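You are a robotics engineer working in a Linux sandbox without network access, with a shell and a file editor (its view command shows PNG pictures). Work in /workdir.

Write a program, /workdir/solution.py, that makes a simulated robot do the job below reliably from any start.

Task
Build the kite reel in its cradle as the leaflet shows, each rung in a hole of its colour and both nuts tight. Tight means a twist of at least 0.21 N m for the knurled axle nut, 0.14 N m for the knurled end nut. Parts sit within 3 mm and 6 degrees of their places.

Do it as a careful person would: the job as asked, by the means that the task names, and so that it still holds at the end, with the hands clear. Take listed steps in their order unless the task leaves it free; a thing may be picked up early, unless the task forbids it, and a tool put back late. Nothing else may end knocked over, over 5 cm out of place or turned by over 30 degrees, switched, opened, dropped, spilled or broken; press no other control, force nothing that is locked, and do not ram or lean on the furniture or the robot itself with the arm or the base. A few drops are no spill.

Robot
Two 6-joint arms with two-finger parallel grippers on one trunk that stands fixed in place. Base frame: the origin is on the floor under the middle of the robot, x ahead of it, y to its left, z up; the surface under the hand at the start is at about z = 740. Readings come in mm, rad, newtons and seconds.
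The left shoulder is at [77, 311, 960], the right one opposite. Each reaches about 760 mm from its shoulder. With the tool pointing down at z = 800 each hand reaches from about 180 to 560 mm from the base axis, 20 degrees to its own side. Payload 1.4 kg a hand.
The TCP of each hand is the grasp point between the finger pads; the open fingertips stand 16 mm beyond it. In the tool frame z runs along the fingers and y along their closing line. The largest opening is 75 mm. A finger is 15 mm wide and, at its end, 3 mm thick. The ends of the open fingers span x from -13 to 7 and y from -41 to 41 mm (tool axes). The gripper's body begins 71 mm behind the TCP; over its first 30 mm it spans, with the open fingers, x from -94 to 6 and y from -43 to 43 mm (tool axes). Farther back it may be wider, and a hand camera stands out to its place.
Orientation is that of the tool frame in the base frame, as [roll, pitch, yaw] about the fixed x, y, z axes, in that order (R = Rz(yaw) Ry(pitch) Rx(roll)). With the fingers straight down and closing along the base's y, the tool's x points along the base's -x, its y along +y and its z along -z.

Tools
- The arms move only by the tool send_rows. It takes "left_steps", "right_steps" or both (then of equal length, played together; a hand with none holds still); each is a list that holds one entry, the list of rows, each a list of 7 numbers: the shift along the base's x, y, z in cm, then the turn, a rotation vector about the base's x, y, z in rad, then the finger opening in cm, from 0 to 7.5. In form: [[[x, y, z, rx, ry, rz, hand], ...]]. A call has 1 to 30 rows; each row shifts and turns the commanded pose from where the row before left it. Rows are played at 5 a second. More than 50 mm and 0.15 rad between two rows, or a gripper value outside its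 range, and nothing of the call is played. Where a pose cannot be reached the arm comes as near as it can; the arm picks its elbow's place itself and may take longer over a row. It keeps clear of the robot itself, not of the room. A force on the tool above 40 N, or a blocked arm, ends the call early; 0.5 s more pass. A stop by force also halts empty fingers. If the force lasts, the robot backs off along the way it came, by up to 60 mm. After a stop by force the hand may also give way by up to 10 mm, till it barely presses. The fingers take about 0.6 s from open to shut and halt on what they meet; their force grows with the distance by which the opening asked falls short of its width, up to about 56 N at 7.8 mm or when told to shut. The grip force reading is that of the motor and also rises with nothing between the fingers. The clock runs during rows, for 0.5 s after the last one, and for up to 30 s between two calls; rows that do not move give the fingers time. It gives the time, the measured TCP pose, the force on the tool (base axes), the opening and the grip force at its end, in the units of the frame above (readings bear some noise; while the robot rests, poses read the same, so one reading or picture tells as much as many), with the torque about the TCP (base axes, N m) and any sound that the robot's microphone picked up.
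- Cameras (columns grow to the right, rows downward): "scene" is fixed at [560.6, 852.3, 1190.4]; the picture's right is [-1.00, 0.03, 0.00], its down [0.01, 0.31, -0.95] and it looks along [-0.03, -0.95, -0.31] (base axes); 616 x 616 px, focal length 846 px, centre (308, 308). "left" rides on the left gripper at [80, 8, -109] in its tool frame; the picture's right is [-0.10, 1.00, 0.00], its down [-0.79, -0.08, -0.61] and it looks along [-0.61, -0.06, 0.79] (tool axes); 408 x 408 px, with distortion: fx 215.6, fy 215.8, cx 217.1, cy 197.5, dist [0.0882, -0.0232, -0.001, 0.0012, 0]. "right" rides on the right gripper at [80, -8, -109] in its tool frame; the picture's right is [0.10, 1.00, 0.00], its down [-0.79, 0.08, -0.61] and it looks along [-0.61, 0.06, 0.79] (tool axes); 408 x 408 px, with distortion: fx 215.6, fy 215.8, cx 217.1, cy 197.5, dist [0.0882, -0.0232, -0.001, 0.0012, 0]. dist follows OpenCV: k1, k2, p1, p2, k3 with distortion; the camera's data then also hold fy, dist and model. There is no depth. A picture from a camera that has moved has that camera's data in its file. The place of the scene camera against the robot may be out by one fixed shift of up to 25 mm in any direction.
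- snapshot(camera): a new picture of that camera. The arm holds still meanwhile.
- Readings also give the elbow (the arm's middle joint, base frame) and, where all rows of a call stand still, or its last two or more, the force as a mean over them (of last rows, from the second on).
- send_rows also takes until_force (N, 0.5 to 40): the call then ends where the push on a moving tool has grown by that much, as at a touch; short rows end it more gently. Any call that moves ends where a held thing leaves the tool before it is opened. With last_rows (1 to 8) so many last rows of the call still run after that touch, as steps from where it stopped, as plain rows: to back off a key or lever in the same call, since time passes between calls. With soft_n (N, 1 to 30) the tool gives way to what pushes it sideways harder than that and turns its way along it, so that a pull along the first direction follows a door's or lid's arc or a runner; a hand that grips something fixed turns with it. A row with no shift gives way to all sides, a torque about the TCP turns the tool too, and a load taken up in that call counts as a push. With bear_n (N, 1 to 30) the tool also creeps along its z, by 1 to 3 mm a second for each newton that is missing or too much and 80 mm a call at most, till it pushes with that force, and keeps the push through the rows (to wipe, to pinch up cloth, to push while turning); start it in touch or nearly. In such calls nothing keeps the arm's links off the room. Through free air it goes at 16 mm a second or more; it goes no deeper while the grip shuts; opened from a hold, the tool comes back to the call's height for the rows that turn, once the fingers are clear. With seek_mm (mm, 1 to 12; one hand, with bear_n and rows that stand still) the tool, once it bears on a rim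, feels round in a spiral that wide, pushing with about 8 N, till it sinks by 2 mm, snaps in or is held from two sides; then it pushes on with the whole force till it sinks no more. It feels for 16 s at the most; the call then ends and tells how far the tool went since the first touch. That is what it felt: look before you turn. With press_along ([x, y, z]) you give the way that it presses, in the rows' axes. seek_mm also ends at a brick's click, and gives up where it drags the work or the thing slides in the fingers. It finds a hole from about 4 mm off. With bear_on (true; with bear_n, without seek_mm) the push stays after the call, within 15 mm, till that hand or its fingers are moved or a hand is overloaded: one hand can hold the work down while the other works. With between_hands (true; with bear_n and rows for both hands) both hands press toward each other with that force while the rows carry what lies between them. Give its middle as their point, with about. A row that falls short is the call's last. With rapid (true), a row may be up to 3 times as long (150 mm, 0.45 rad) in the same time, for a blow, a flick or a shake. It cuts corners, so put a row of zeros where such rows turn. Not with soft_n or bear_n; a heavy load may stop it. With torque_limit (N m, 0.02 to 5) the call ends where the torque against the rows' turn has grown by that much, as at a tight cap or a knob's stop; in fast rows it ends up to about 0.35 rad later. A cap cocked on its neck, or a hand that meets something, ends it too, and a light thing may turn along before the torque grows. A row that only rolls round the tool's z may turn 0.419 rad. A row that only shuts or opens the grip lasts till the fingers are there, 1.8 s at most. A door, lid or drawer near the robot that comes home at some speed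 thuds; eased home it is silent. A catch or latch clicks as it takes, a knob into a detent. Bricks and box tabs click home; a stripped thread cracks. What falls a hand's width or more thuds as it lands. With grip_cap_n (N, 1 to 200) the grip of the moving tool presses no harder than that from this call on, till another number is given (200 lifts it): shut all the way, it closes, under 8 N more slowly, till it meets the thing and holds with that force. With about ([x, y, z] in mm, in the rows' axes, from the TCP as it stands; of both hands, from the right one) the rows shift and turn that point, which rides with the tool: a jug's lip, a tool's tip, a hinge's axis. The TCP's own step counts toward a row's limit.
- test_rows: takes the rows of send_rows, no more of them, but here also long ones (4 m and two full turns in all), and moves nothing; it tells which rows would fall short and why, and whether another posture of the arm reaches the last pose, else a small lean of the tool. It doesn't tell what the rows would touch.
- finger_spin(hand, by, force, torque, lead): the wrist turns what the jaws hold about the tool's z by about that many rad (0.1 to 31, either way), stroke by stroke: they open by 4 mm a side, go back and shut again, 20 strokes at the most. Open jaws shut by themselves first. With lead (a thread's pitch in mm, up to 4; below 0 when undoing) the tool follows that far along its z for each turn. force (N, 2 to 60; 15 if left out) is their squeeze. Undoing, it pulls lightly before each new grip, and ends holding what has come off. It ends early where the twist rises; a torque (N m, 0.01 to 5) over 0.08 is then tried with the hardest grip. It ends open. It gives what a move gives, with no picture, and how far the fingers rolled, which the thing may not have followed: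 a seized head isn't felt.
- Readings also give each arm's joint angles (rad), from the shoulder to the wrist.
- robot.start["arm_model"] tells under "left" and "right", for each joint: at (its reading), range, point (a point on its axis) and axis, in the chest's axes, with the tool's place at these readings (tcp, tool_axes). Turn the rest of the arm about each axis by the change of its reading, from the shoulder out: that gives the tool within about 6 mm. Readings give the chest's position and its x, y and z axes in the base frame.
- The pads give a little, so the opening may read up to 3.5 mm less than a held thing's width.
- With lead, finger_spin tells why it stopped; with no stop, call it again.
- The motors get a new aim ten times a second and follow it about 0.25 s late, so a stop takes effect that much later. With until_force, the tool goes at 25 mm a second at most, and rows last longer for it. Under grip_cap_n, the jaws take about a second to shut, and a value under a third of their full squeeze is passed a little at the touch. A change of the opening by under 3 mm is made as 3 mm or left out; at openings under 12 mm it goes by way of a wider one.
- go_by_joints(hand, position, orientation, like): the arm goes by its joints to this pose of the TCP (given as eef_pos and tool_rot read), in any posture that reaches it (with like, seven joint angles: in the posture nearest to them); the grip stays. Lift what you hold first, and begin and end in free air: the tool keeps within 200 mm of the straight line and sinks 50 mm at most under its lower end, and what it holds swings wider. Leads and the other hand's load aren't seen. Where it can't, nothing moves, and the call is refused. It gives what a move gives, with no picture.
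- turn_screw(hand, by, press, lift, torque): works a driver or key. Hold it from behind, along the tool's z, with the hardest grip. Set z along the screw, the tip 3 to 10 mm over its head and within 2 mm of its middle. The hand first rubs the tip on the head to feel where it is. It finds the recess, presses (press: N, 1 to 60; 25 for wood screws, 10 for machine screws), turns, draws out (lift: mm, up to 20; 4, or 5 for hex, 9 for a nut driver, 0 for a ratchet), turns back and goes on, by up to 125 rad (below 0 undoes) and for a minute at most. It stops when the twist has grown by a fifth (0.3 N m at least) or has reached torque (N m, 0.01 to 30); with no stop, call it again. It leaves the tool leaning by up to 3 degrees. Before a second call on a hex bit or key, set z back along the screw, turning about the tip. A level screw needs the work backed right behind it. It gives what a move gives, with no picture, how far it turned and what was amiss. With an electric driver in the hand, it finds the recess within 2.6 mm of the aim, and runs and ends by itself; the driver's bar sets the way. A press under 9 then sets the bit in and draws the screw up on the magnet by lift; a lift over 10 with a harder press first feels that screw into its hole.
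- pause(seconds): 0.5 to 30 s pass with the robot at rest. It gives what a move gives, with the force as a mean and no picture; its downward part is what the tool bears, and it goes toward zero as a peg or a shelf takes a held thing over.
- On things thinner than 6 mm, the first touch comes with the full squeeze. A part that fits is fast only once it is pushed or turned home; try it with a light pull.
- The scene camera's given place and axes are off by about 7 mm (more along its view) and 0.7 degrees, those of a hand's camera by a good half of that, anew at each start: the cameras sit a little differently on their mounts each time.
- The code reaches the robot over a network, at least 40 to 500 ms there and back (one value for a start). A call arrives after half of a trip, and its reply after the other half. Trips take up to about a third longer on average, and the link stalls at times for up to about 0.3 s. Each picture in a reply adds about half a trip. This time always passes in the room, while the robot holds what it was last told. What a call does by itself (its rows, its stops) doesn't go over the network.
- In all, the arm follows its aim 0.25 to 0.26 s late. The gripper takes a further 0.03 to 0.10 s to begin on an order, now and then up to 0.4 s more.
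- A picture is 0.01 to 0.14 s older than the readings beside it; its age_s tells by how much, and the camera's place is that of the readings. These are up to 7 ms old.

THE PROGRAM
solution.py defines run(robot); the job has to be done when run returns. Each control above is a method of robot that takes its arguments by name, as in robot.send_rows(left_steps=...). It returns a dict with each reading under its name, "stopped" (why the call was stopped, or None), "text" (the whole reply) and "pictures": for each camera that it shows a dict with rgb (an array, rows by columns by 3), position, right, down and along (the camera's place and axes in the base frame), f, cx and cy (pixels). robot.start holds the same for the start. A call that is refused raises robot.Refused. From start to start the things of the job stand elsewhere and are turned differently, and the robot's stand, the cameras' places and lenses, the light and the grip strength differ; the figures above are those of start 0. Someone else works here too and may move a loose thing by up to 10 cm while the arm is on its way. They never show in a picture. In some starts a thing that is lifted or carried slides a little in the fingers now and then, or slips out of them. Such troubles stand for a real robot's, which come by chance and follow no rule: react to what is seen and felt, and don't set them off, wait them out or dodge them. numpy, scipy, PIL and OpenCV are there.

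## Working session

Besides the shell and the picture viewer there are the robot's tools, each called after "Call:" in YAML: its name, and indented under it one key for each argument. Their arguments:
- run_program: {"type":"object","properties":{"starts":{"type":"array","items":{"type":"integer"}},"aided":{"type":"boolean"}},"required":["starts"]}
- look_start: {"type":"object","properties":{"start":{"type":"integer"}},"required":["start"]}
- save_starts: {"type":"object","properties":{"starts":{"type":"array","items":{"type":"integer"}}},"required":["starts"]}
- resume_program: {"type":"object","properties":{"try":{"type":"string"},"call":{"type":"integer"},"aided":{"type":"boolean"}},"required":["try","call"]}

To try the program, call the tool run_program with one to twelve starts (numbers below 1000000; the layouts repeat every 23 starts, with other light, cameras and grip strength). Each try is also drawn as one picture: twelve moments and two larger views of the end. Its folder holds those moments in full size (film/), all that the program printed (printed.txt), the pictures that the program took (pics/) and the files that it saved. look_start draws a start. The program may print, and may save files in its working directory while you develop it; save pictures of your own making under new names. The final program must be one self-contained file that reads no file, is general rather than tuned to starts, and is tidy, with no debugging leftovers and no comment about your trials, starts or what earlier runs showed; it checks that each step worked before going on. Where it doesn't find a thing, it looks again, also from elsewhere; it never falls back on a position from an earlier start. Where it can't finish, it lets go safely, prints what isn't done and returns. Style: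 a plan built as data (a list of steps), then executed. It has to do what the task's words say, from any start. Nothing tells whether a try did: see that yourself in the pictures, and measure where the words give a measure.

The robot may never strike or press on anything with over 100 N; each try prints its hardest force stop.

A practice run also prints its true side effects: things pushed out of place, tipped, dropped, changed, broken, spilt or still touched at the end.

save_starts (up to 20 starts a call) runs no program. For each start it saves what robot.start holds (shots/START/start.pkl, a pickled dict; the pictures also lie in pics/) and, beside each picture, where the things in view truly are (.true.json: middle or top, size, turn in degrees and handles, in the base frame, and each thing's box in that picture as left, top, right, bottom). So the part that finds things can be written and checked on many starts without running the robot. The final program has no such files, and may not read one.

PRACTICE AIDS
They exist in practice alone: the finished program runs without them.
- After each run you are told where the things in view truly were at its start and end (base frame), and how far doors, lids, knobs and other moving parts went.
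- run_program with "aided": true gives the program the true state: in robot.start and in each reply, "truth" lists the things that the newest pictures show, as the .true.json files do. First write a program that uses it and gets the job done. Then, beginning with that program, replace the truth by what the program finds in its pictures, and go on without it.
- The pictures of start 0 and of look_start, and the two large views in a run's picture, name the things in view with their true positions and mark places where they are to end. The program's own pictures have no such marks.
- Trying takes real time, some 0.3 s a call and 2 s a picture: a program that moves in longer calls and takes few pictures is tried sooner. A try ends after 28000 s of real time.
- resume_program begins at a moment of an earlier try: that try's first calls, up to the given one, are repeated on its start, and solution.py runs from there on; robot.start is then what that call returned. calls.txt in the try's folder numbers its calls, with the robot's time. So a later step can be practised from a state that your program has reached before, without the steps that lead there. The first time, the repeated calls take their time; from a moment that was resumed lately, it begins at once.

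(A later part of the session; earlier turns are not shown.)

```bash
cd /workdir && ls runs/037_start173 runs/037_start179 && ls runs/037_start173/pics | wc -l && cat /tmp/c1.py /tmp/c2.py /tmp/c3.py && grep -n -i "slip\|stop\|left the" runs/037_start173/calls.txt | head; head -5 runs/037_start173/calls.txt | cut -c1-250
```

```text
runs/037_start173:
calls.txt
film
film.png
pics
printed.txt
solution.py

runs/037_start179:
calls.txt
film
film.png
pics
printed.txt
solution.py
338
import sys,glob,json,os,numpy as np,cv2
run=sys.argv[1]; t0=float(sys.argv[2]); t1=float(sys.argv[3])
calls=[l.split() for l in open(f'runs/{run}/calls.txt')]
snaps=[(int(c[0]),float(c[1])) for c in calls if c[3]=='snapshot']
fs=sorted(f for f in glob.glob(f'runs/{run}/pics/*.json') if 'true' not in f and not os.path.basename(f).startswith('000'))
fs.sort(key=lambda f:int(os.path.basename(f).split('_')[0]))
for (n,t),f in zip(snaps,fs):
    if t0<=t<=t1:
        d=json.load(open(f))
        p=d.get('position') or d.get('camera',{}).get('position')
        print(n,t,os.path.basename(f)[:-5],np.round(p).astype(int) if p else list(d))
import sys,glob,numpy as np,cv2
run=sys.argv[1]; ids=sys.argv[2].split(','); cols=int(sys.argv[3]) if len(sys.argv)>3 else 4
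ims=[]
for i in ids:
    f=glob.glob(f'runs/{run}/pics/{int(i):03d}_*.png')[0]
    im=cv2.imread(f); 
    im=cv2.resize(im,(408,408))
    im=np.clip((im/255.)**0.75*255,0,255).astype(np.uint8)
    cv2.putText(im,f.split('/')[-1][:-4],(5,18),0,0.6,(0,255,255),2); ims.append(im)
while len(ims)%cols: ims.append(0*ims[0])
cv2.imwrite('/tmp/m.png',np.vstack([np.hstack(ims[k:k+cols]) for k in range(0,len(ims),cols)]))
import sys,glob,numpy as np,cv2
run=sys.argv[1]; specs=sys.argv[2].split(','); cols=int(sys.argv[3]); half=int(sys.argv[4])
ims=[]
for s in specs:
    i,cx,cy=map(int,s.split(':'))
    f=glob.glob(f'runs/{run}/pics/{i:03d}_*.png')[0]
    im=cv2.imread(f); im=cv2.copyMakeBorder(im,half,half,half,half,0)[cy:cy+2*half,cx:cx+2*half]
    im=cv2.resize(im,(400,400),interpolation=cv2.INTER_CUBIC)[::-1,::-1].copy()
    im=np.clip((im/255.)**0.65*255,0,255).astype(np.uint8)
    cv2.putText(im,f.split('/')[-1][:-4],(5,18),0,0.6,(0,255,255),2); ims.append(im)
while len(ims)%cols: ims.append(0*ims[0])
cv2.imwrite('/tmp/m.png',np.vstack([np.hstack(ims[k:k+cols]) for k in range(0,len(ims),cols)]))
1 4.3 s send_rows
2 6.7 s send_rows
3 10.3 s send_rows
4 10.6 s snapshot
5 12.2 s send_rows
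```

View /workdir/runs/037_start179/film.png

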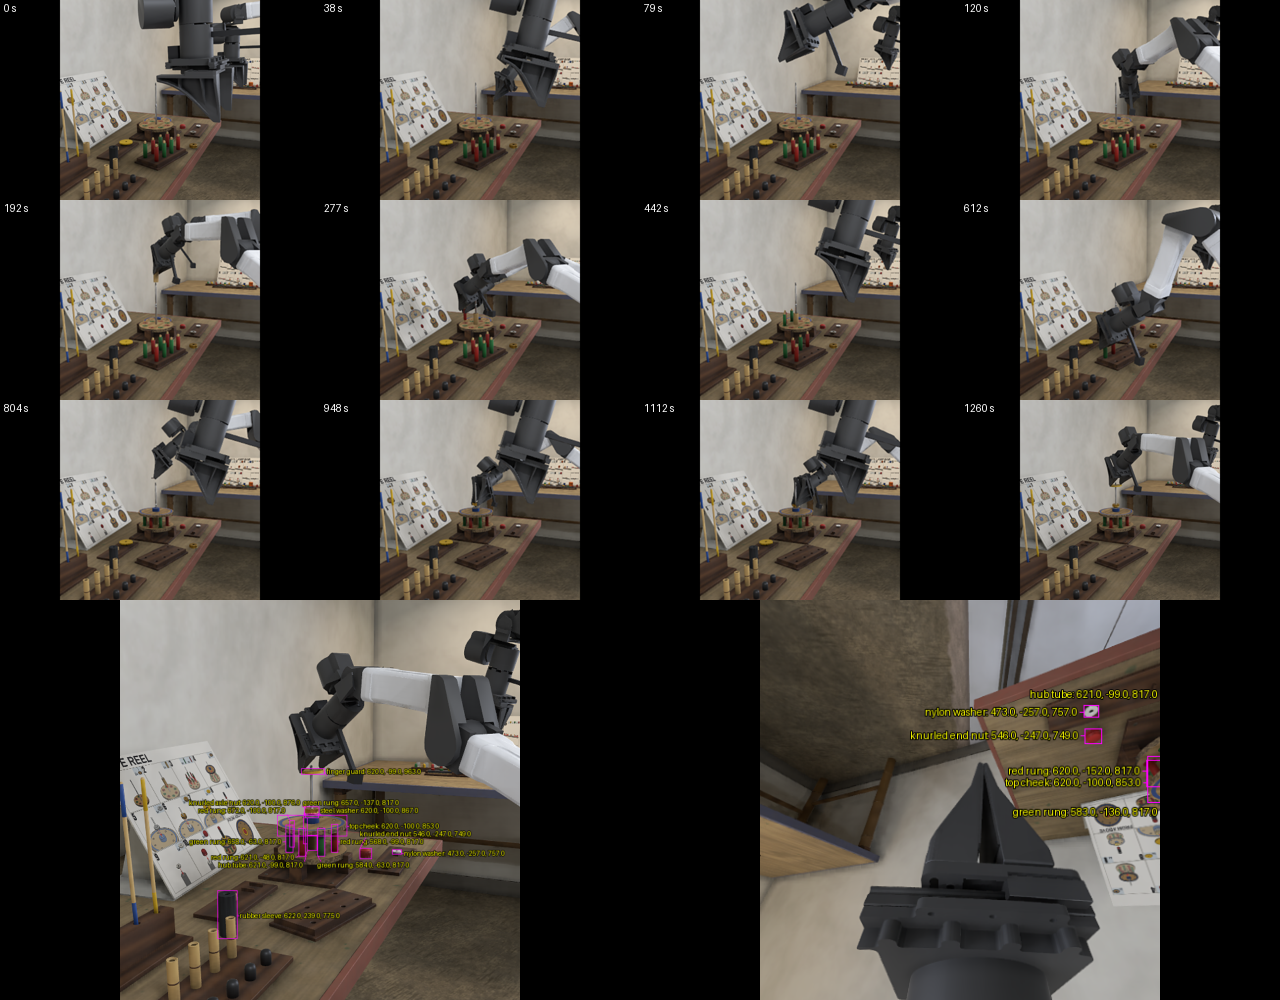

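View /workdir/runs/037_start181/film.png

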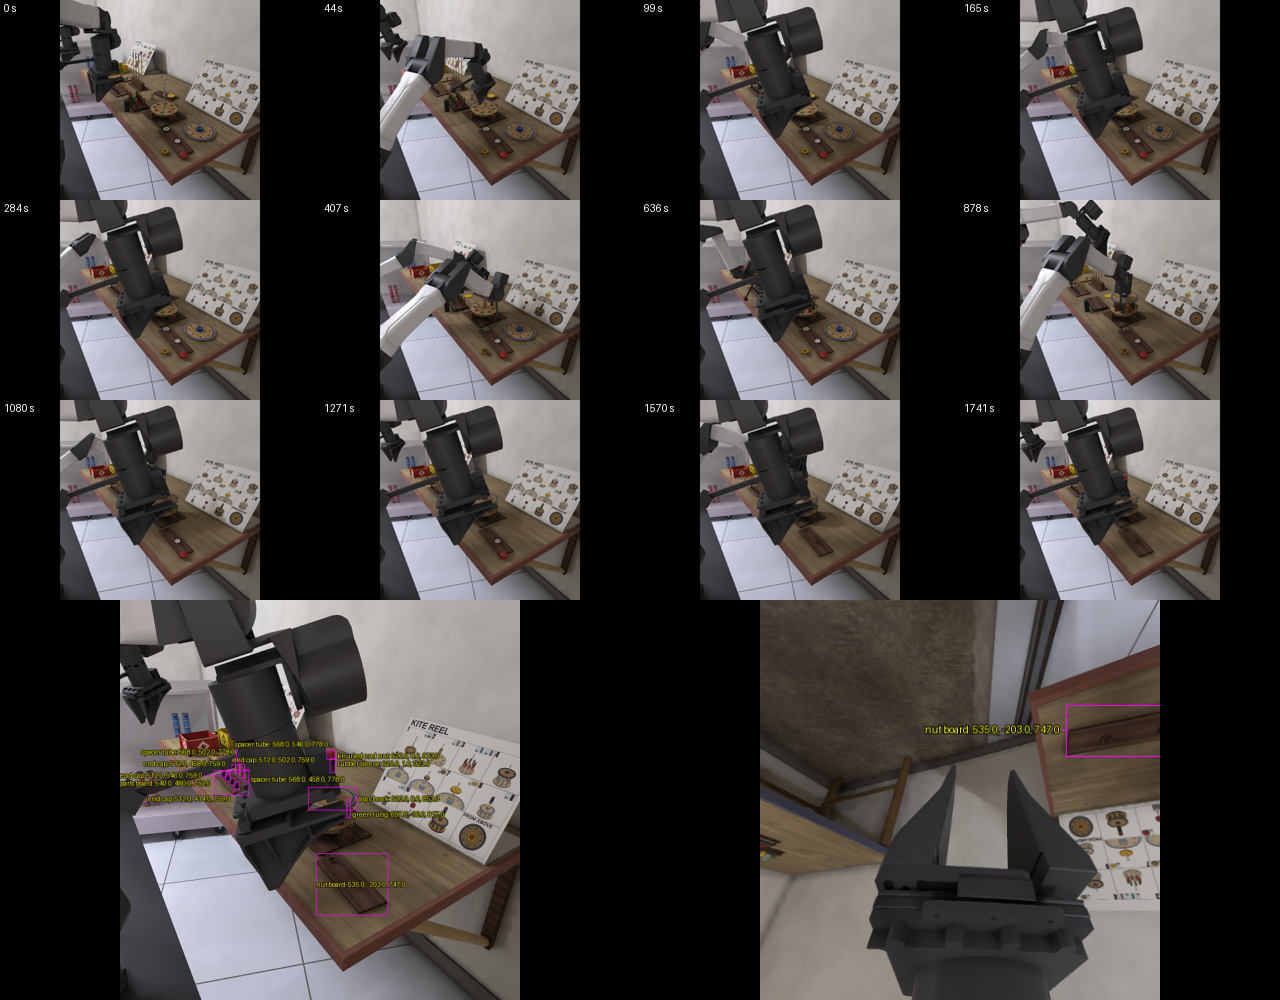

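```bash
cd /workdir && python /tmp/c1.py 037_start179 1130 1300; echo; python /tmp/c1.py 037_start173 780 1010; cat src/50_arm.py
```

```text
543 1134.0 598_left [581 196 813]
546 1137.2 601_left [597 179 760]
553 1156.3 608_right [ 414  -98 1011]
556 1167.2 611_left [534  99 992]
560 1177.3 616_right [ 270 -312 1133]
562 1179.6 618_right [ 322 -249 1121]
564 1182.0 620_right [ 251 -211 1117]
566 1184.7 622_right [ 380 -122 1084]
568 1187.2 624_right [ 430 -220 1078]
570 1189.5 626_right [ 423 -316 1083]
574 1199.9 630_left [ 269  293 1128]
576 1202.3 632_left [ 315  228 1114]
578 1204.7 634_left [ 241  190 1114]
580 1207.4 636_left [ 369   98 1081]
582 1210.0 638_left [ 426  200 1074]
584 1212.3 640_left [ 423  292 1079]
588 1228.0 644_left [583 173 832]
591 1231.3 647_left [596 149 776]
597 1249.6 654_left [494 -34 992]
598 1249.9 655_right [ 572 -248  918]

422 825.7 471_right [458 -88 997]
423 826.1 472_left [ 476  219 1117]
426 831.9 475_right [453 -79 996]
427 832.3 476_left [ 476  219 1117]
445 854.3 495_right [ 417 -105  892]
446 854.8 496_left [ 476  219 1117]
451 873.1 501_right [ 276 -171  823]
454 876.8 504_right [ 296 -161  770]
461 896.1 511_right [ 452 -132  954]
464 907.1 515_left [413 111 988]
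468 919.5 519_right [ 271 -123  815]
472 924.3 523_right [ 290 -105  764]
475 927.2 526_right [ 291 -104  766]
478 930.1 529_right [ 294 -100  766]
484 947.6 535_right [ 457  -87 1002]
485 948.0 536_left [ 455  177 1026]
488 950.9 540_right [ 462  -84 1006]
489 951.4 541_left [ 455  177 1026]
502 968.6 554_right [ 429 -107  939]
503 969.1 555_left [ 455  177 1026]
508 987.0 560_left [430  82 911]
512 993.4 564_left [563 131 867]
514 997.6 566_left [436 -52 866]


# ----------------------------------------------------------------------------
# Moving an arm
# ----------------------------------------------------------------------------
class Trouble(Exception):
    """A step did not go as it should."""


class Lost(Trouble):
    """A part is not where it was taken to be."""


class Unhandy(Trouble):
    """A part lies a little otherwise than was thought, so that the chosen grip won't do."""


class Stopped(Trouble):
    """The robot ended a move early."""


LINK_RADIUS = 42.0
ROOMY = 30.0
NOWHERE = np.empty((0, 6))
RANDOM = np.random.default_rng(0)


def line(first, last, step):
    """Poses along the straight way between two, the first left out."""
    swing = rotation_between(first, last)
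    count = int(np.ceil(max(norm(place(last) - place(first)), 200 * norm(swing), 1e-6) / step))
    share = np.arange(1, count + 1)[:, None] / count
    poses = shift(place(first) + share * (place(last) - place(first)))
    poses[:, :3, :3] = Rotation.from_rotvec(share * swing).as_matrix() @ first[:3, :3]
    return poses


class Arm:
    """One arm, in true coordinates. What it carries is its load, at the pose grasp in the tool frame."""

    def __init__(self, robot, hand):
        self.robot, self.hand, self.model = robot, hand, ArmModel(hand)
        self.load, self.grasp = None, None
        self.slack = np.zeros(6)
        self.note(robot.start)
        self.sync()
        self.opening = min(self.gap, 75.0)
        self.model.read_mount = inverse(self.read) @ camera_pose(robot.start["pictures"][hand])
        self.model.set(self.model.errors)

    def note(self, reply):
        self.read = shift(reply[self.hand + "_eef_pos"])
        self.read[:3, :3] = Rotation.from_euler("xyz", reply[self.hand + "_tool_rot"]).as_matrix()
        self.gap, self.squeeze = reply[self.hand + "_finger_gap"], reply[self.hand + "_finger_force"]
        self.moment = np.array(reply[self.hand + "_moment"], float)

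    @property
    def q(self):
        return self.model.true_joints(self.read) + self.slack

    @property
    def tool(self):
        return self.model.tool(self.q)

    @property
    def aimed(self):
        return self.model.tool(self.aim)

    def sync(self):
        """Takes the aim to be where the tool is; only right while it presses on nothing."""
        self.aim, self.read_aim = self.q, self.read

    def bearing(self, points):
        away = np.asarray(points)[..., :2] - place(self.model.base)[:2]
        return np.arctan2(away[..., 1], away[..., 0])

    def posture(self, swing, reach, height, tilt):
        """Joint angles with the tool in line with the arm, from the arm's base."""
        return joints(turn(Z, swing) @ shift(reach, 0, height) @ leaning(0, tilt))[0]

    def solids(self, gap=None):
        carried = self.load.solids(self.grasp) if self.load else []
        return hand_solids(self.hand, self.gap if gap is None else gap) + carried

    def bones(self, q):
        """Shoulder, elbow, forearm end and wrist."""
        frames = [self.model.base @ frame for frame in links(q)[:3]]
        return np.stack([0 * place(frames[0]) + place(self.model.base)] + [place(frame) for frame in frames], -2)

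    def points(self, q=None):
        """The arm as an obstacle to the other one."""
        q = self.q if q is None else q
        bones = self.bones(q)
        spine = np.vstack([np.linspace(a, b, 8) for a, b in zip(bones, bones[1:])])
        skin = (spine[:, None] + LINK_RADIUS * np.r_[np.eye(3), -np.eye(3)]).reshape(-1, 3)
        corners = [(solid.corners[:, None] + solid.corners).reshape(-1, 3) / 2 for solid in self.solids()]
        return np.vstack([skin, carry(self.model.tool(q), np.unique(np.vstack(corners).round(-1), axis=0))])

    def clearance(self, q, cloud, solids=None):
        """For each set of joint angles, the least room between the arm and the cloud or the bench."""
        solids = self.solids() if solids is None else solids
        q = np.atleast_2d(q)
        if not 0 < len(q) <= 200:
            return np.concatenate([[]] + [self.clearance(q[k:k + 200], cloud, solids) for k in range(0, len(q), 200)])
        tool = self.model.tool(q)
        corners = np.vstack([solid.corners for solid in solids])
        world = carry(tool, corners)
        room = np.minimum(world[..., 2].min(-1) - BENCH, ROOMY)
        near = cloud[((cloud > world.min((0, 1)) - ROOMY) & (cloud < world.max((0, 1)) + ROOMY)).all(-1)]
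        local = carry(inverse(tool), near)
        pose, point = np.nonzero(((local > corners.min(0) - ROOMY) & (local < corners.max(0) + ROOMY)).all(-1))
        local = local[pose, point]
        for solid in solids:
            np.minimum.at(room, pose, solid.distance(local))
        tall = cloud[cloud[:, 2] > BENCH + 75][::2]
        bones = self.bones(q)
        for a, b in zip(bones.swapaxes(0, 1)[1:], bones.swapaxes(0, 1)[2:]) if len(tall) else ():
            away, along = tall - a[:, None], (b - a)[:, None]
            share = np.clip((away * along).sum(-1, keepdims=True) / (along**2).sum(-1, keepdims=True), 0, 1)
            room = np.minimum(room, norm(away - share * along, axis=-1).min(-1) - LINK_RADIUS)
        return room

    def play(self, q, openings=None, hold=0, **options):
        """Sends the arm through these joint angles, from where it was last aimed."""
        q = np.reshape(q, (-1, 6))
        motor, swing, slack = q.copy(), self.aim[0], self.aim[0] - self.model.true_joints(self.read_aim)[0]
        for row in motor:
            if abs(row[0] - swing) > 0.3 * SWING_BACKLASH:
                swing, slack = row[0], -SWING_BACKLASH * np.sign(row[0] - swing)
            row[0] -= slack
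        reads = [self.read_aim, *self.model.read_tool(motor)]
        rows = []
        for a, b, opening in zip(reads, reads[1:], openings or [self.opening] * len(q)):
            step = np.r_[(place(b) - place(a)) / 10, rotation_between(a, b)]
            count = int(max(norm(step[:3]) / 4.5, norm(step[3:]) / 0.14)) + 1
            self.opening = opening
            rows += [np.r_[step / count, opening / 10].tolist()] * count
        rows += [[0.0] * 6 + [self.opening / 10]] * hold
        swing, before = self.q[0], self.q[0] - self.slack[0]
        for first in range(0, len(rows), 30):
            reply = self.robot.send_rows(**{self.hand + "_steps": [rows[first:first + 30]]}, **options)
            self.note(reply)
            stopped = reply["stopped"] or ("held back by its reach or by the other arm" if "out of reach" in reply["text"] else "")
            if stopped:
                break
        after = self.q[0] - self.slack[0]
        for angle in [a for a in motor[:, 0] if min(abs(a - before), abs(a - after)) > 2 * SWING_BACKLASH] + [after]:
            swing = np.clip(swing, angle - SWING_BACKLASH, angle + SWING_BACKLASH)
        self.slack = np.r_[swing - after, np.zeros(5)]
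        self.aim, self.read_aim = q[-1] if len(q) else self.aim, reads[-1]
        if stopped:
            self.sync()
        if self.load and (self.gap < 0.5 * self.load.kind.width or "left the tool" in stopped):
            kind, self.load = self.load.kind, None
            self.set_fingers(min(kind.width + 12, 75))
            raise Lost(f"the {kind.name} slipped out of the fingers")
        if stopped:
            raise Stopped(f"the {self.hand} arm was {stopped.split(';')[0]}")

    def feel_for_hole(self):
        """Has the robot search round with the load, which bears on a rim, and push it in.

        Only a stop brings the robot's aim back to the tool, so a search that ends without one is followed by a touch."""
        with suppress(Stopped):
            self.play(NOWHERE, hold=3, bear_n=5, seek_mm=4, press_along=[0, 0, -1])
            for _ in range(2):
                self.sync()
                self.play(self.model.solve(line(self.aimed, drawn(self.aimed, 0, -7.5), 2.5))[0], until_force=0.5)
        self.sync()

    def set_fingers(self, opening, **options):
        if opening != self.opening or options:
            self.opening = float(opening)
            self.play(NOWHERE, hold=1, **options)

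    def slide(self, tool, step=12.0, hold=0):
        """A straight move of the aim."""
        q, possible = self.model.solve(line(self.aimed, tool, step), spare=-3.0)
        if not possible[-1]:
            raise Trouble(f"the {self.hand} arm cannot reach that far")
        self.play(q, hold=hold)

    def settle(self, tool, step=12.0, within=1.0, tries=3):
        """A straight move through free air that ends where the tool is measured to be there."""
        for _ in range(tries):
            self.sync()
            self.slide(tool, step, hold=1)
            if norm((place(self.tool) - place(tool)) * [1, 1, 0.7]) < within:
                break
        self.sync()

    def retreats(self, q):
        """Postures beside, behind and above q, with the tool turned alike."""
        aside = np.vstack([circle(50, count=6), np.outer([0, -120, -230], [1, 0, 0])]) @ turn(Z, q[0])[:3, :3].T
        tools = shift(np.vstack([aside + [0, 0, up] for up in (25, 80, 160, 250)])) @ self.model.tool(q)
        vias, possible = self.model.solve(tools)
        return vias[possible & (place(tools)[:, 2] < BENCH + 380)]

    def between(self, a, b, step):
        """Joint angles from a to b, easing in and out."""
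        length = max(norm(place(self.model.tool(a)) - place(self.model.tool(b))), 260 * np.abs(b - a).max())
        share = np.linspace(0, 1, int(1.4 * length / step) + 3)[1:, None]
        return a + (b - a) * share**2 * (3 - 2 * share)

    def route(self, goal, cloud, margin):
        """The shortest chain of postures to the goal that keeps the margin, or None."""
        ends = np.array([self.q, goal])
        vias = np.vstack([self.retreats(q) for q in ends] + [self.posture(q[0], 300, 90, 1.0)[None] for q in ends])
        nodes = np.vstack([ends, vias[self.clearance(vias, cloud) > 0.6 * margin]])
        spots, spare = place(self.model.tool(nodes)), self.clearance(ends, cloud)
        cost = 80 + norm(spots[:, None] - spots, axis=-1) + 120 * norm(nodes[:, None] - nodes, axis=-1)
        checked = set()
        while True:
            total, before = dijkstra(cost, indices=1, return_predecessors=True)
            if np.isinf(total[0]):
                return None
            way = [0]
            while way[-1] != 1:
                way.append(before[way[-1]])
            fresh = [pair for pair in zip(way, way[1:]) if pair not in checked]
            if not fresh:
                return nodes[way]
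            i, j = fresh[0]
            q = self.between(nodes[i], nodes[j], 16)
            gone = norm(place(self.model.tool(q))[:, None] - spots[:2], axis=-1)
            if np.any(self.clearance(q, cloud) < np.minimum(margin, (spare - 1.5 + 0.15 * gone).min(-1))):
                cost[i, j] = cost[j, i] = np.inf
            checked |= {(i, j), (j, i)}

    def back_out(self, cloud):
        """Draws the hand back or up, whichever way leaves it the most room."""
        self.sync()
        ways = [[drawn(self.tool, share * back, share * up) for share in np.linspace(0.2, 1, 5)] for back, up in ((55, 8), (35, 35), (0, 50))]
        q, possible = self.model.solve(np.array(ways), spare=-3.0)
        if possible.all(1).any():
            self.play(max(q[possible.all(1)], key=lambda way: self.clearance(way, cloud).sum()), hold=1)

    def travel(self, goal, cloud, margin=20.0):
        way = self.route(goal, cloud, margin)
        way = self.route(goal, cloud, margin / 2.5) if way is None else way
        if way is None and self.clearance(self.q, cloud)[0] < margin / 2.5:
            self.back_out(cloud)
            way = self.route(goal, cloud, margin / 2.5)
        if way is None:
            raise Trouble(f"the {self.hand} arm has no clear way")
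        self.sync()
        step = 32.0 if self.load else 44.0
        self.play(np.vstack([self.between(a, b, step) for a, b in zip(way, way[1:])]), hold=2)
        self.sync()
        if norm(place(self.tool) - place(self.model.tool(goal))) > 30:
            raise Stopped(f"the {self.hand} arm did not arrive")

    def look(self):
        picture = self.robot.snapshot(camera=self.hand)["pictures"][self.hand]
        return View(picture, self.model, self.hand, self.gap, self.slack)

    def viewpoints(self, points, distance, elevation, azimuth, roll=0.0, count=3000):
        """Joint angles from which the camera sees all the points. Each range is (low, high)."""
        distance, elevation, azimuth, sway, dip, roll = (
            RANDOM.uniform(*span, count) for span in (distance, elevation, azimuth, (-0.7, 0.7), (0, 0.65), (-roll, roll)))
        ray = np.stack([np.cos(elevation) * np.cos(azimuth), np.cos(elevation) * np.sin(azimuth), -np.sin(elevation)], -1)
        tools = leaning(azimuth + sway, CAMERA_SQUINT + dip - elevation, roll)
        tools[:, :3, 3] = points.mean(0) - distance[:, None] * ray - place(tools @ self.model.mount)
        q, possible = self.model.solve(tools, spare=5.0)
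        q, tools = q[possible], tools[possible]
        ahead = carry(inverse(tools @ self.model.mount), points)
        seen = (np.abs(ahead[..., :2]) < 0.72 * ahead[..., 2:]).all(-1)
        for solid in self.solids()[:3] + self.solids()[6:]:
            seen &= ~solid.hides(carry(inverse(tools), points), place(self.model.mount), 4.0)
        return q[seen.all(-1)]
```

```bash
cd /workdir && cat src/25_kinds.py src/60_survey.py
```

```text
@dataclass(eq=False)
class Kind:
    """A kind of part, about its middle, and the ways to grip it, the liked ones first.

    Tilts are the fingers' angle to the part's axis, bites how far they reach down from its top,
    and leads how far the axis lies ahead of the TCP."""
    name: str
    drums: list
    width: float
    height: float
    rests: tuple
    squeeze: float
    tilts: tuple
    bites: tuple
    leads: tuple
    turns: int = 72
    reversible: bool = True

    def __post_init__(self):
        self.radius = max(drum.radius for drum in self.drums)
        self.paint, self.thin = self.drums[0].paint, self.height < 6
        self.skin = np.vstack([drum.skin() for drum in self.drums if drum.solid])


def bore(radius, z, centre=(0.0, 0.0, 0.0)):
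    return Drum(radius, z, z, "dark", centre)


def rung(colour):
    drums = [Drum(6.9, -24.3, 24.3, colour), Drum(3.9, 24.3, 33, "pale"), Drum(3.9, -33, -24.3, "pale")]
    return Kind(colour + " rung", drums, 13.5, 67, (8,), 42, (58, 52, 64, 70), (29,), (2, 7, 11.5, 13))


def washer(name, drums, height, squeeze):
    return Kind(name, drums, 2 * drums[0].radius, height, (15, 8, 0), squeeze, (52, 56, 46, 60), (8, 5.5, height - 2), (7,))


RUNGS = {colour: rung(colour) for colour in ("red", "green")}
HUB = Kind("hub tube", [Drum(10.8, -24.6, 24.6, "pale")], 21.5, 50, (0, 8), 20, (59, 63, 67, 71), (29, 21, 14), (3, 7, 11))
CHEEK = Kind("top cheek", [Drum(15.4, -2, 11.3, "blue"), Drum(75, -11.5, -2, None), Drum(70.3, -2, -2, "blue"),
                           *(bore(3.9, -2, hole) for hole in HOLES)],
             30.5, 23, (0,), 50, (56, 53, 59, 61), (9, 6.5), (6,), turns=8, reversible=False)
STEEL = washer("steel washer", [Drum(13.8, -1.3, 1.3, "steel"), bore(3.9, 1.3)], 4, 20)
NYLON = washer("nylon washer", [Drum(10.7, -1.7, 1.7, "nylon"), bore(3.1, 1.7), bore(3.1, -1.7)], 4, 16)
GUARD = washer("finger guard", [Drum(25.7, -2.3, 2.3, "yellow")], 5, 20)
SLEEVE = Kind("rubber sleeve", [Drum(13.6, -34.5, 34.5, "black")], 26.5, 70, (0, 8), 15,
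              (60, 65, 70, 75), (45, 32, 21, 14), (4, 8, 12))
AXLE_NUT = Kind("axle nut", [Drum(14.6, -4.5, 6.2, "brass"), Drum(8.5, -7, -4.5, None), bore(4, 6.2)], 29, 14, (0, 8), 28,
                (52, 55, 46, 58), (10, 7.5, 5), (7,))
END_NUT = Kind("end nut", [Drum(13.5, -9, 7, "red")], 26.5, 19, (0, 8), 22, (52, 55, 46, 58), (15, 12, 9.5), (7,), reversible=False)
KIT = {CHEEK: 1, GUARD: 1, SLEEVE: 1, RUNGS["red"]: 4, RUNGS["green"]: 4, AXLE_NUT: 1, END_NUT: 1, HUB: 1, NYLON: 1, STEEL: 1}


@dataclass(eq=False)
class Part:
    """One part of the kit and where it was last seen."""
    kind: Kind
    pose: np.ndarray
    fitted: bool = False

    def solids(self, pose=None):
        return [drum.solid.at(self.pose if pose is None else pose) for drum in self.kind.drums if drum.solid]

    def points(self):
        return carry(self.pose, self.kind.skin)


# ----------------------------------------------------------------------------
# Getting to know the arms and the bench
# ----------------------------------------------------------------------------
PARKED = (-0.45, 230, 70, 0.3)
FACING_WALL = (0.0, 400, 150, 1.2)
# Postures to look over the bench from: inward swing, reach, height over the shoulder, tilt.
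NEAR_LOOKS = [(0.0, 300, 80, 0.15), (0.25, 370, 80, 0.3), (0.5, 310, 80, 0.3)]
FAR_LOOKS = [(0.55, 480, 60, 0.45), (0.25, 490, 50, 0.42), (0.0, 470, 50, 0.36)]
# The chi-square from which a view is taken to disagree with the others.
ODD_VIEW = 50.0


class Workshop:
    """The two arms and all that is known about the bench."""

    def __init__(self, robot):
        self.arms = [Arm(robot, hand) for hand in ("right", "left")]
        self.disc, self.bench = None, None
        self.views, self.parts, self.unseen, self.tried = [], [], [], []

    def other(self, arm):
        return self.arms[arm is self.arms[0]]

    def nearest(self, spot):
        return min(self.arms, key=lambda arm: norm(spot - place(arm.model.base)))

    def standing(self, without=None):
        return [part for part in self.parts if part is not without and all(part is not arm.load for arm in self.arms)]

    def loose(self, kind):
        return [part for part in self.parts if part.kind is kind and not part.fitted]

    def cloud(self, arm, without=None):
        """Points on all that the arm must not touch, with a wide berth for the other arm's upper part."""
        other = self.other(arm).points()
        points = [other, other[other[:, 0] < 380] + [0, 45 * SIDE[arm.hand], 0]] + [part.points() for part in self.standing(without)]
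        points += [] if self.disc is None else [carry(self.disc, REEL_POINTS)]
        return np.vstack(points + ([self.bench.points(self.parts)] if self.bench else []))

    def screens(self, without=None):
        """The bodies that may hide a thing from a camera."""
        return [solid for part in self.standing(without) for solid in part.solids()] + [DISC.solid.at(self.disc @ shift(0, 0, -7))]

    def strike(self, arm, posture):
        swing, *rest = posture
        q = arm.posture(-SIDE[arm.hand] * swing, *rest)
        if np.abs(q - arm.q).max() > 0.06:
            arm.travel(q, self.cloud(arm))

    def park(self, arm):
        self.strike(arm, PARKED)

    def ring_pixels(self, view):
        """Where the rings lie in a view, numbered as in the other views; None if they don't show."""
        seen = sight_disc(view)
        if seen is None:
            return None
        if self.disc is None:
            self.disc = shift(*place(seen)[:2], DISC_TOP) @ turn(Z, yaw_of(seen))
        quarters = np.round(rotation_between(seen, self.disc)[2] / (np.pi / 2))
        return view.project(carry(seen @ turn(Z, quarters * np.pi / 2), HOLES))

    def calibrate_arm(self, arm):
        """Finds the arm's errors from its own fingertips and from the rings, coming nearer as they get known."""
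        tips, rings, visited = [], [], []

        def look():
            visited.append(arm.q)
            self.views.append(arm.look())
            pixels = self.ring_pixels(self.views[-1])
            rings.extend([] if pixels is None else [(self.views[-1], pixels)])

        def refit():
            while True:
                self.disc, off = calibrate(arm.model, self.disc, rings, tips, loose=arm is self.arms[0])
                if len(rings) <= 5 or off.max() < ODD_VIEW:
                    return
                self.views.remove(rings.pop(off.argmax())[0])

        for swing in (0.0, 0.4, -0.3):
            self.strike(arm, (swing, *FACING_WALL[1:]))
            for opening in (75, 36):
                arm.set_fingers(opening)
                view = arm.look()
                seen = sight_fingers(view)
                tips += [] if seen is None else [(view, *seen)]
            if len(tips) >= 2:
                break
        arm.set_fingers(0)
        for posture in NEAR_LOOKS + [(swing, 400, 110, 0.55) for swing in (0.3, 0.6, 0.9, 0.0)]:
            if posture in NEAR_LOOKS or not rings:
                self.strike(arm, posture)
                look()
        if not rings or not tips:
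            raise Trouble(f"the {arm.hand} camera does not find the reel or its own fingers")
        for distance, margin in [((270, 340), 30)] * 2 + [((210, 280), 20)] * 3 + [((170, 230), 10)] * 8:
            refit()
            if len(rings) >= 9 and margin == 10:
                break
            bearing = arm.bearing(place(self.disc))
            q = arm.viewpoints(carry(self.disc, 1.2 * HOLES), distance, rad([25, 70]), bearing + rad([-45, 45]), roll=0.5)
            wide = self.cloud(arm) + [0, 0, margin]
            wide = np.vstack([wide + offset for offset in circle(margin, count=4)])
            q = q[:400][(arm.clearance(q[:400], wide) > 25) & (place(arm.model.tool(q[:400]))[:, 2] > BENCH + 125 + margin)]
            if len(q):
                novelty = norm((q[:, None] - visited) * [2, 1, 1, 1, 1, 0.7], axis=-1).min(-1)
                arm.travel(q[novelty.argmax()], wide)
                look()
        refit()
        if len(rings) < 6:
            raise Trouble(f"the {arm.hand} camera sees the reel too poorly")
        wood = carry(self.disc, circle(30))
        arm.model.wood = np.median(np.vstack([lookup(view.colour, view.project(wood)) for view, _ in rings]), axis=0)
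        self.look_over(arm, FAR_LOOKS)
        for view in self.views:
            view.locate()

    def look_over(self, arm, postures):
        arm.set_fingers(0)
        for posture in postures:
            self.strike(arm, posture)
            self.views.append(arm.look())
        self.park(arm)

    def peer(self, arm, spot, distance, elevation):
        """A list with a picture of the spot from a new side, or an empty one if the arm finds no free place for that."""
        self.park(self.other(arm))
        cloud, screens = self.cloud(arm), self.screens()
        q = arm.viewpoints(spot + circle(50, count=4), distance, rad(elevation), arm.bearing(spot) + rad([-50, 50]))[:80]
        q = q[(arm.clearance(q, cloud) > 25) & (place(arm.model.tool(q))[:, 2] > BENCH + 130)]
        if not len(q):
            return []
        eyes = place(arm.model.tool(q) @ arm.model.mount)
        earlier = unit(np.array([place(view.camera) for view in self.views] + [spot]) - spot)
        novelty = norm(unit(eyes - spot)[:, None] - earlier, axis=-1).min(1)
        arm.travel(q[(sum(solid.hides(eyes, spot, 3.0) for solid in screens) - 0.9 * novelty).argmin()], cloud)
        return [arm.look()]

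    def look_closer(self, spots):
        """Takes a picture of each spot from above, with the nearer arm."""
        for arm in self.arms:
            for spot in spots:
                if arm is self.nearest(spot):
                    self.views += self.peer(arm, spot, (200, 320), (35, 85))
            self.park(arm)

    def inspect(self, spot):
        """Pictures of a spot on the reel from the side, by both arms."""
        views = []
        for arm in self.arms:
            views += self.peer(arm, spot, (170, 250), (20, 40))
            self.park(arm)
        return views

    def missing(self):
        return [kind for kind, count in KIT.items() if count > sum(part.kind is kind for part in self.parts)]

    def vacant(self, kind, without, spot):
        """Whether a part of that kind can lie on the spot."""
        return self.bench.wanted(spot) and all(apart(Part(kind, shift(spot)), part) for part in self.standing(without))

    def find_parts(self, kinds):
        """Finds the loose parts of these kinds anew in the pictures at hand."""
        for kind in kinds:
            known, wanted = self.loose(kind), partial(self.vacant, kind, None)
            self.parts = [part for part in self.parts if part not in known]
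            count = KIT[kind] - sum(part.kind is kind for part in self.parts)
            self.parts += find(kind, count, self.views, wanted, self.screens(), [part.pose for part in known]) if count else []
            for view in self.views:
                view.paints.clear()
        for part in (part for kind in RUNGS.values() if kind in kinds for part in self.loose(kind)):
            score, again = examine(part.kind, [part.pose], self.views, self.screens(part))
            part.pose = bedded(again).pose if score > 0.4 else part.pose
        self.bench.note_under(part for part in self.parts if not part.fitted)

    def take_stock(self):
        """Maps the bench and finds all loose parts, looking from more places while some are missing."""
        self.bench = BenchMap(self.views, self.disc)
        self.find_parts(list(KIT))
        for radius in (200, 300, 130):
            if self.missing():
                spots = carry(self.disc, circle(radius, BENCH - DISC_TOP, 10) @ turn(Z, radius)[:3, :3])
                self.look_closer([spot for spot in spots if self.bench.wanted(spot)])
                self.find_parts(self.missing())
        self.views = []

    def find_again(self, part):
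        """Corrects the pose of a part that has just been moved to about there."""
        def wanted(spot):
            return self.vacant(part.kind, part, spot) and (not part.kind.thin or self.bench.bears(spot))

        self.views = []
        self.look_closer([place(part.pose)] * 3)
        found = find(part.kind, 1, self.views, wanted, self.screens(part), [part.pose])
        if not found:
            raise Lost(f"the {part.kind.name} is not where it was left")
        part.pose = found[0].pose
        self.bench.note_under([part])

    def survey_again(self):
        self.views = []
        for arm in self.arms:
            self.look_over(arm, NEAR_LOOKS + FAR_LOOKS)
        self.take_stock()
```

```bash
cd /workdir && python /tmp/c2.py 037_start179 601,608,611,644,647,654,655,659 4 || python /tmp/c2.py 037_start179 601,608,611,644,647,654,655 4; cp /tmp/m.png /tmp/m1.png; sed -n '545,601p' runs/037_start179/calls.txt | awk '{printf "%s %s %s | ", $1,$2,$4}'; echo; python /tmp/c2.py 037_start173 504,511,515,535 4; cp /tmp/m.png /tmp/m2.png; ls runs/037_start179/pics | tail -12;  sed -n '452,466p' runs/037_start173/calls.txt
```

```text
545 1137.0 send_rows | 546 1137.2 snapshot | 547 1139.4 send_rows | 548 1141.1 send_rows | 549 1145.0 send_rows | 550 1146.0 send_rows | 551 1151.3 send_rows | 552 1156.1 send_rows | 553 1156.3 snapshot | 554 1161.0 send_rows | 555 1167.0 send_rows | 556 1167.2 snapshot | 557 1173.1 send_rows | 558 1174.9 send_rows | 559 1177.2 send_rows | 560 1177.3 snapshot | 561 1179.5 send_rows | 562 1179.6 snapshot | 563 1181.8 send_rows | 564 1182.0 snapshot | 565 1184.5 send_rows | 566 1184.7 snapshot | 567 1187.0 send_rows | 568 1187.2 snapshot | 569 1189.3 send_rows | 570 1189.5 snapshot | 571 1192.8 send_rows | 572 1197.5 send_rows | 573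 1199.8 send_rows | 574 1199.9 snapshot | 575 1202.1 send_rows | 576 1202.3 snapshot | 577 1204.5 send_rows | 578 1204.7 snapshot | 579 1207.3 send_rows | 580 1207.4 snapshot | 581 1209.8 send_rows | 582 1210.0 snapshot | 583 1212.1 send_rows | 584 1212.3 snapshot | 585 1215.5 send_rows | 586 1221.5 send_rows | 587 1227.9 send_rows | 588 1228.0 snapshot | 589 1229.8 send_rows | 590 1231.1 send_rows | 591 1231.3 snapshot | 592 1233.5 send_rows | 593 1235.2 send_rows | 594 1241.3 send_rows | 595 1243.0 send_rows | 596 1249.5 send_rows | 597 1249.6 snapshot | 598 1249.9 snapshot | 599 1252.6 send_rows | 600 1254.5 send_rows | 601 1260.3 send_rows | 
638_left.json
638_left.png
640_left.json
640_left.png
644_left.json
644_left.png
647_left.json
647_left.png
654_left.json
654_left.png
655_right.json
655_right.png
452 875.1 s send_rows
453 876.5 s send_rows
454 876.8 s snapshot
455 879.2 s send_rows
456 881.0 s send_rows
457 884.9 s send_rows
458 886.1 s send_rows
459 890.5 s send_rows
460 895.8 s send_rows
461 896.1 s snapshot
462 901.5 s send_rows
463 906.8 s send_rows
464 907.1 s snapshot
465 912.5 s send_rows
466 914.0 s send_rowsTraceback (most recent call last):
  File "/tmp/c2.py", line 5, in <module>
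    f=glob.glob(f'runs/{run}/pics/{int(i):03d}_*.png')[0]
      ~~~~~~~~~~~~~~~~~~~~~~~~~~~~~~~~~~~~~~~~~~~~~~~~^^^
IndexError: list index out of range
```

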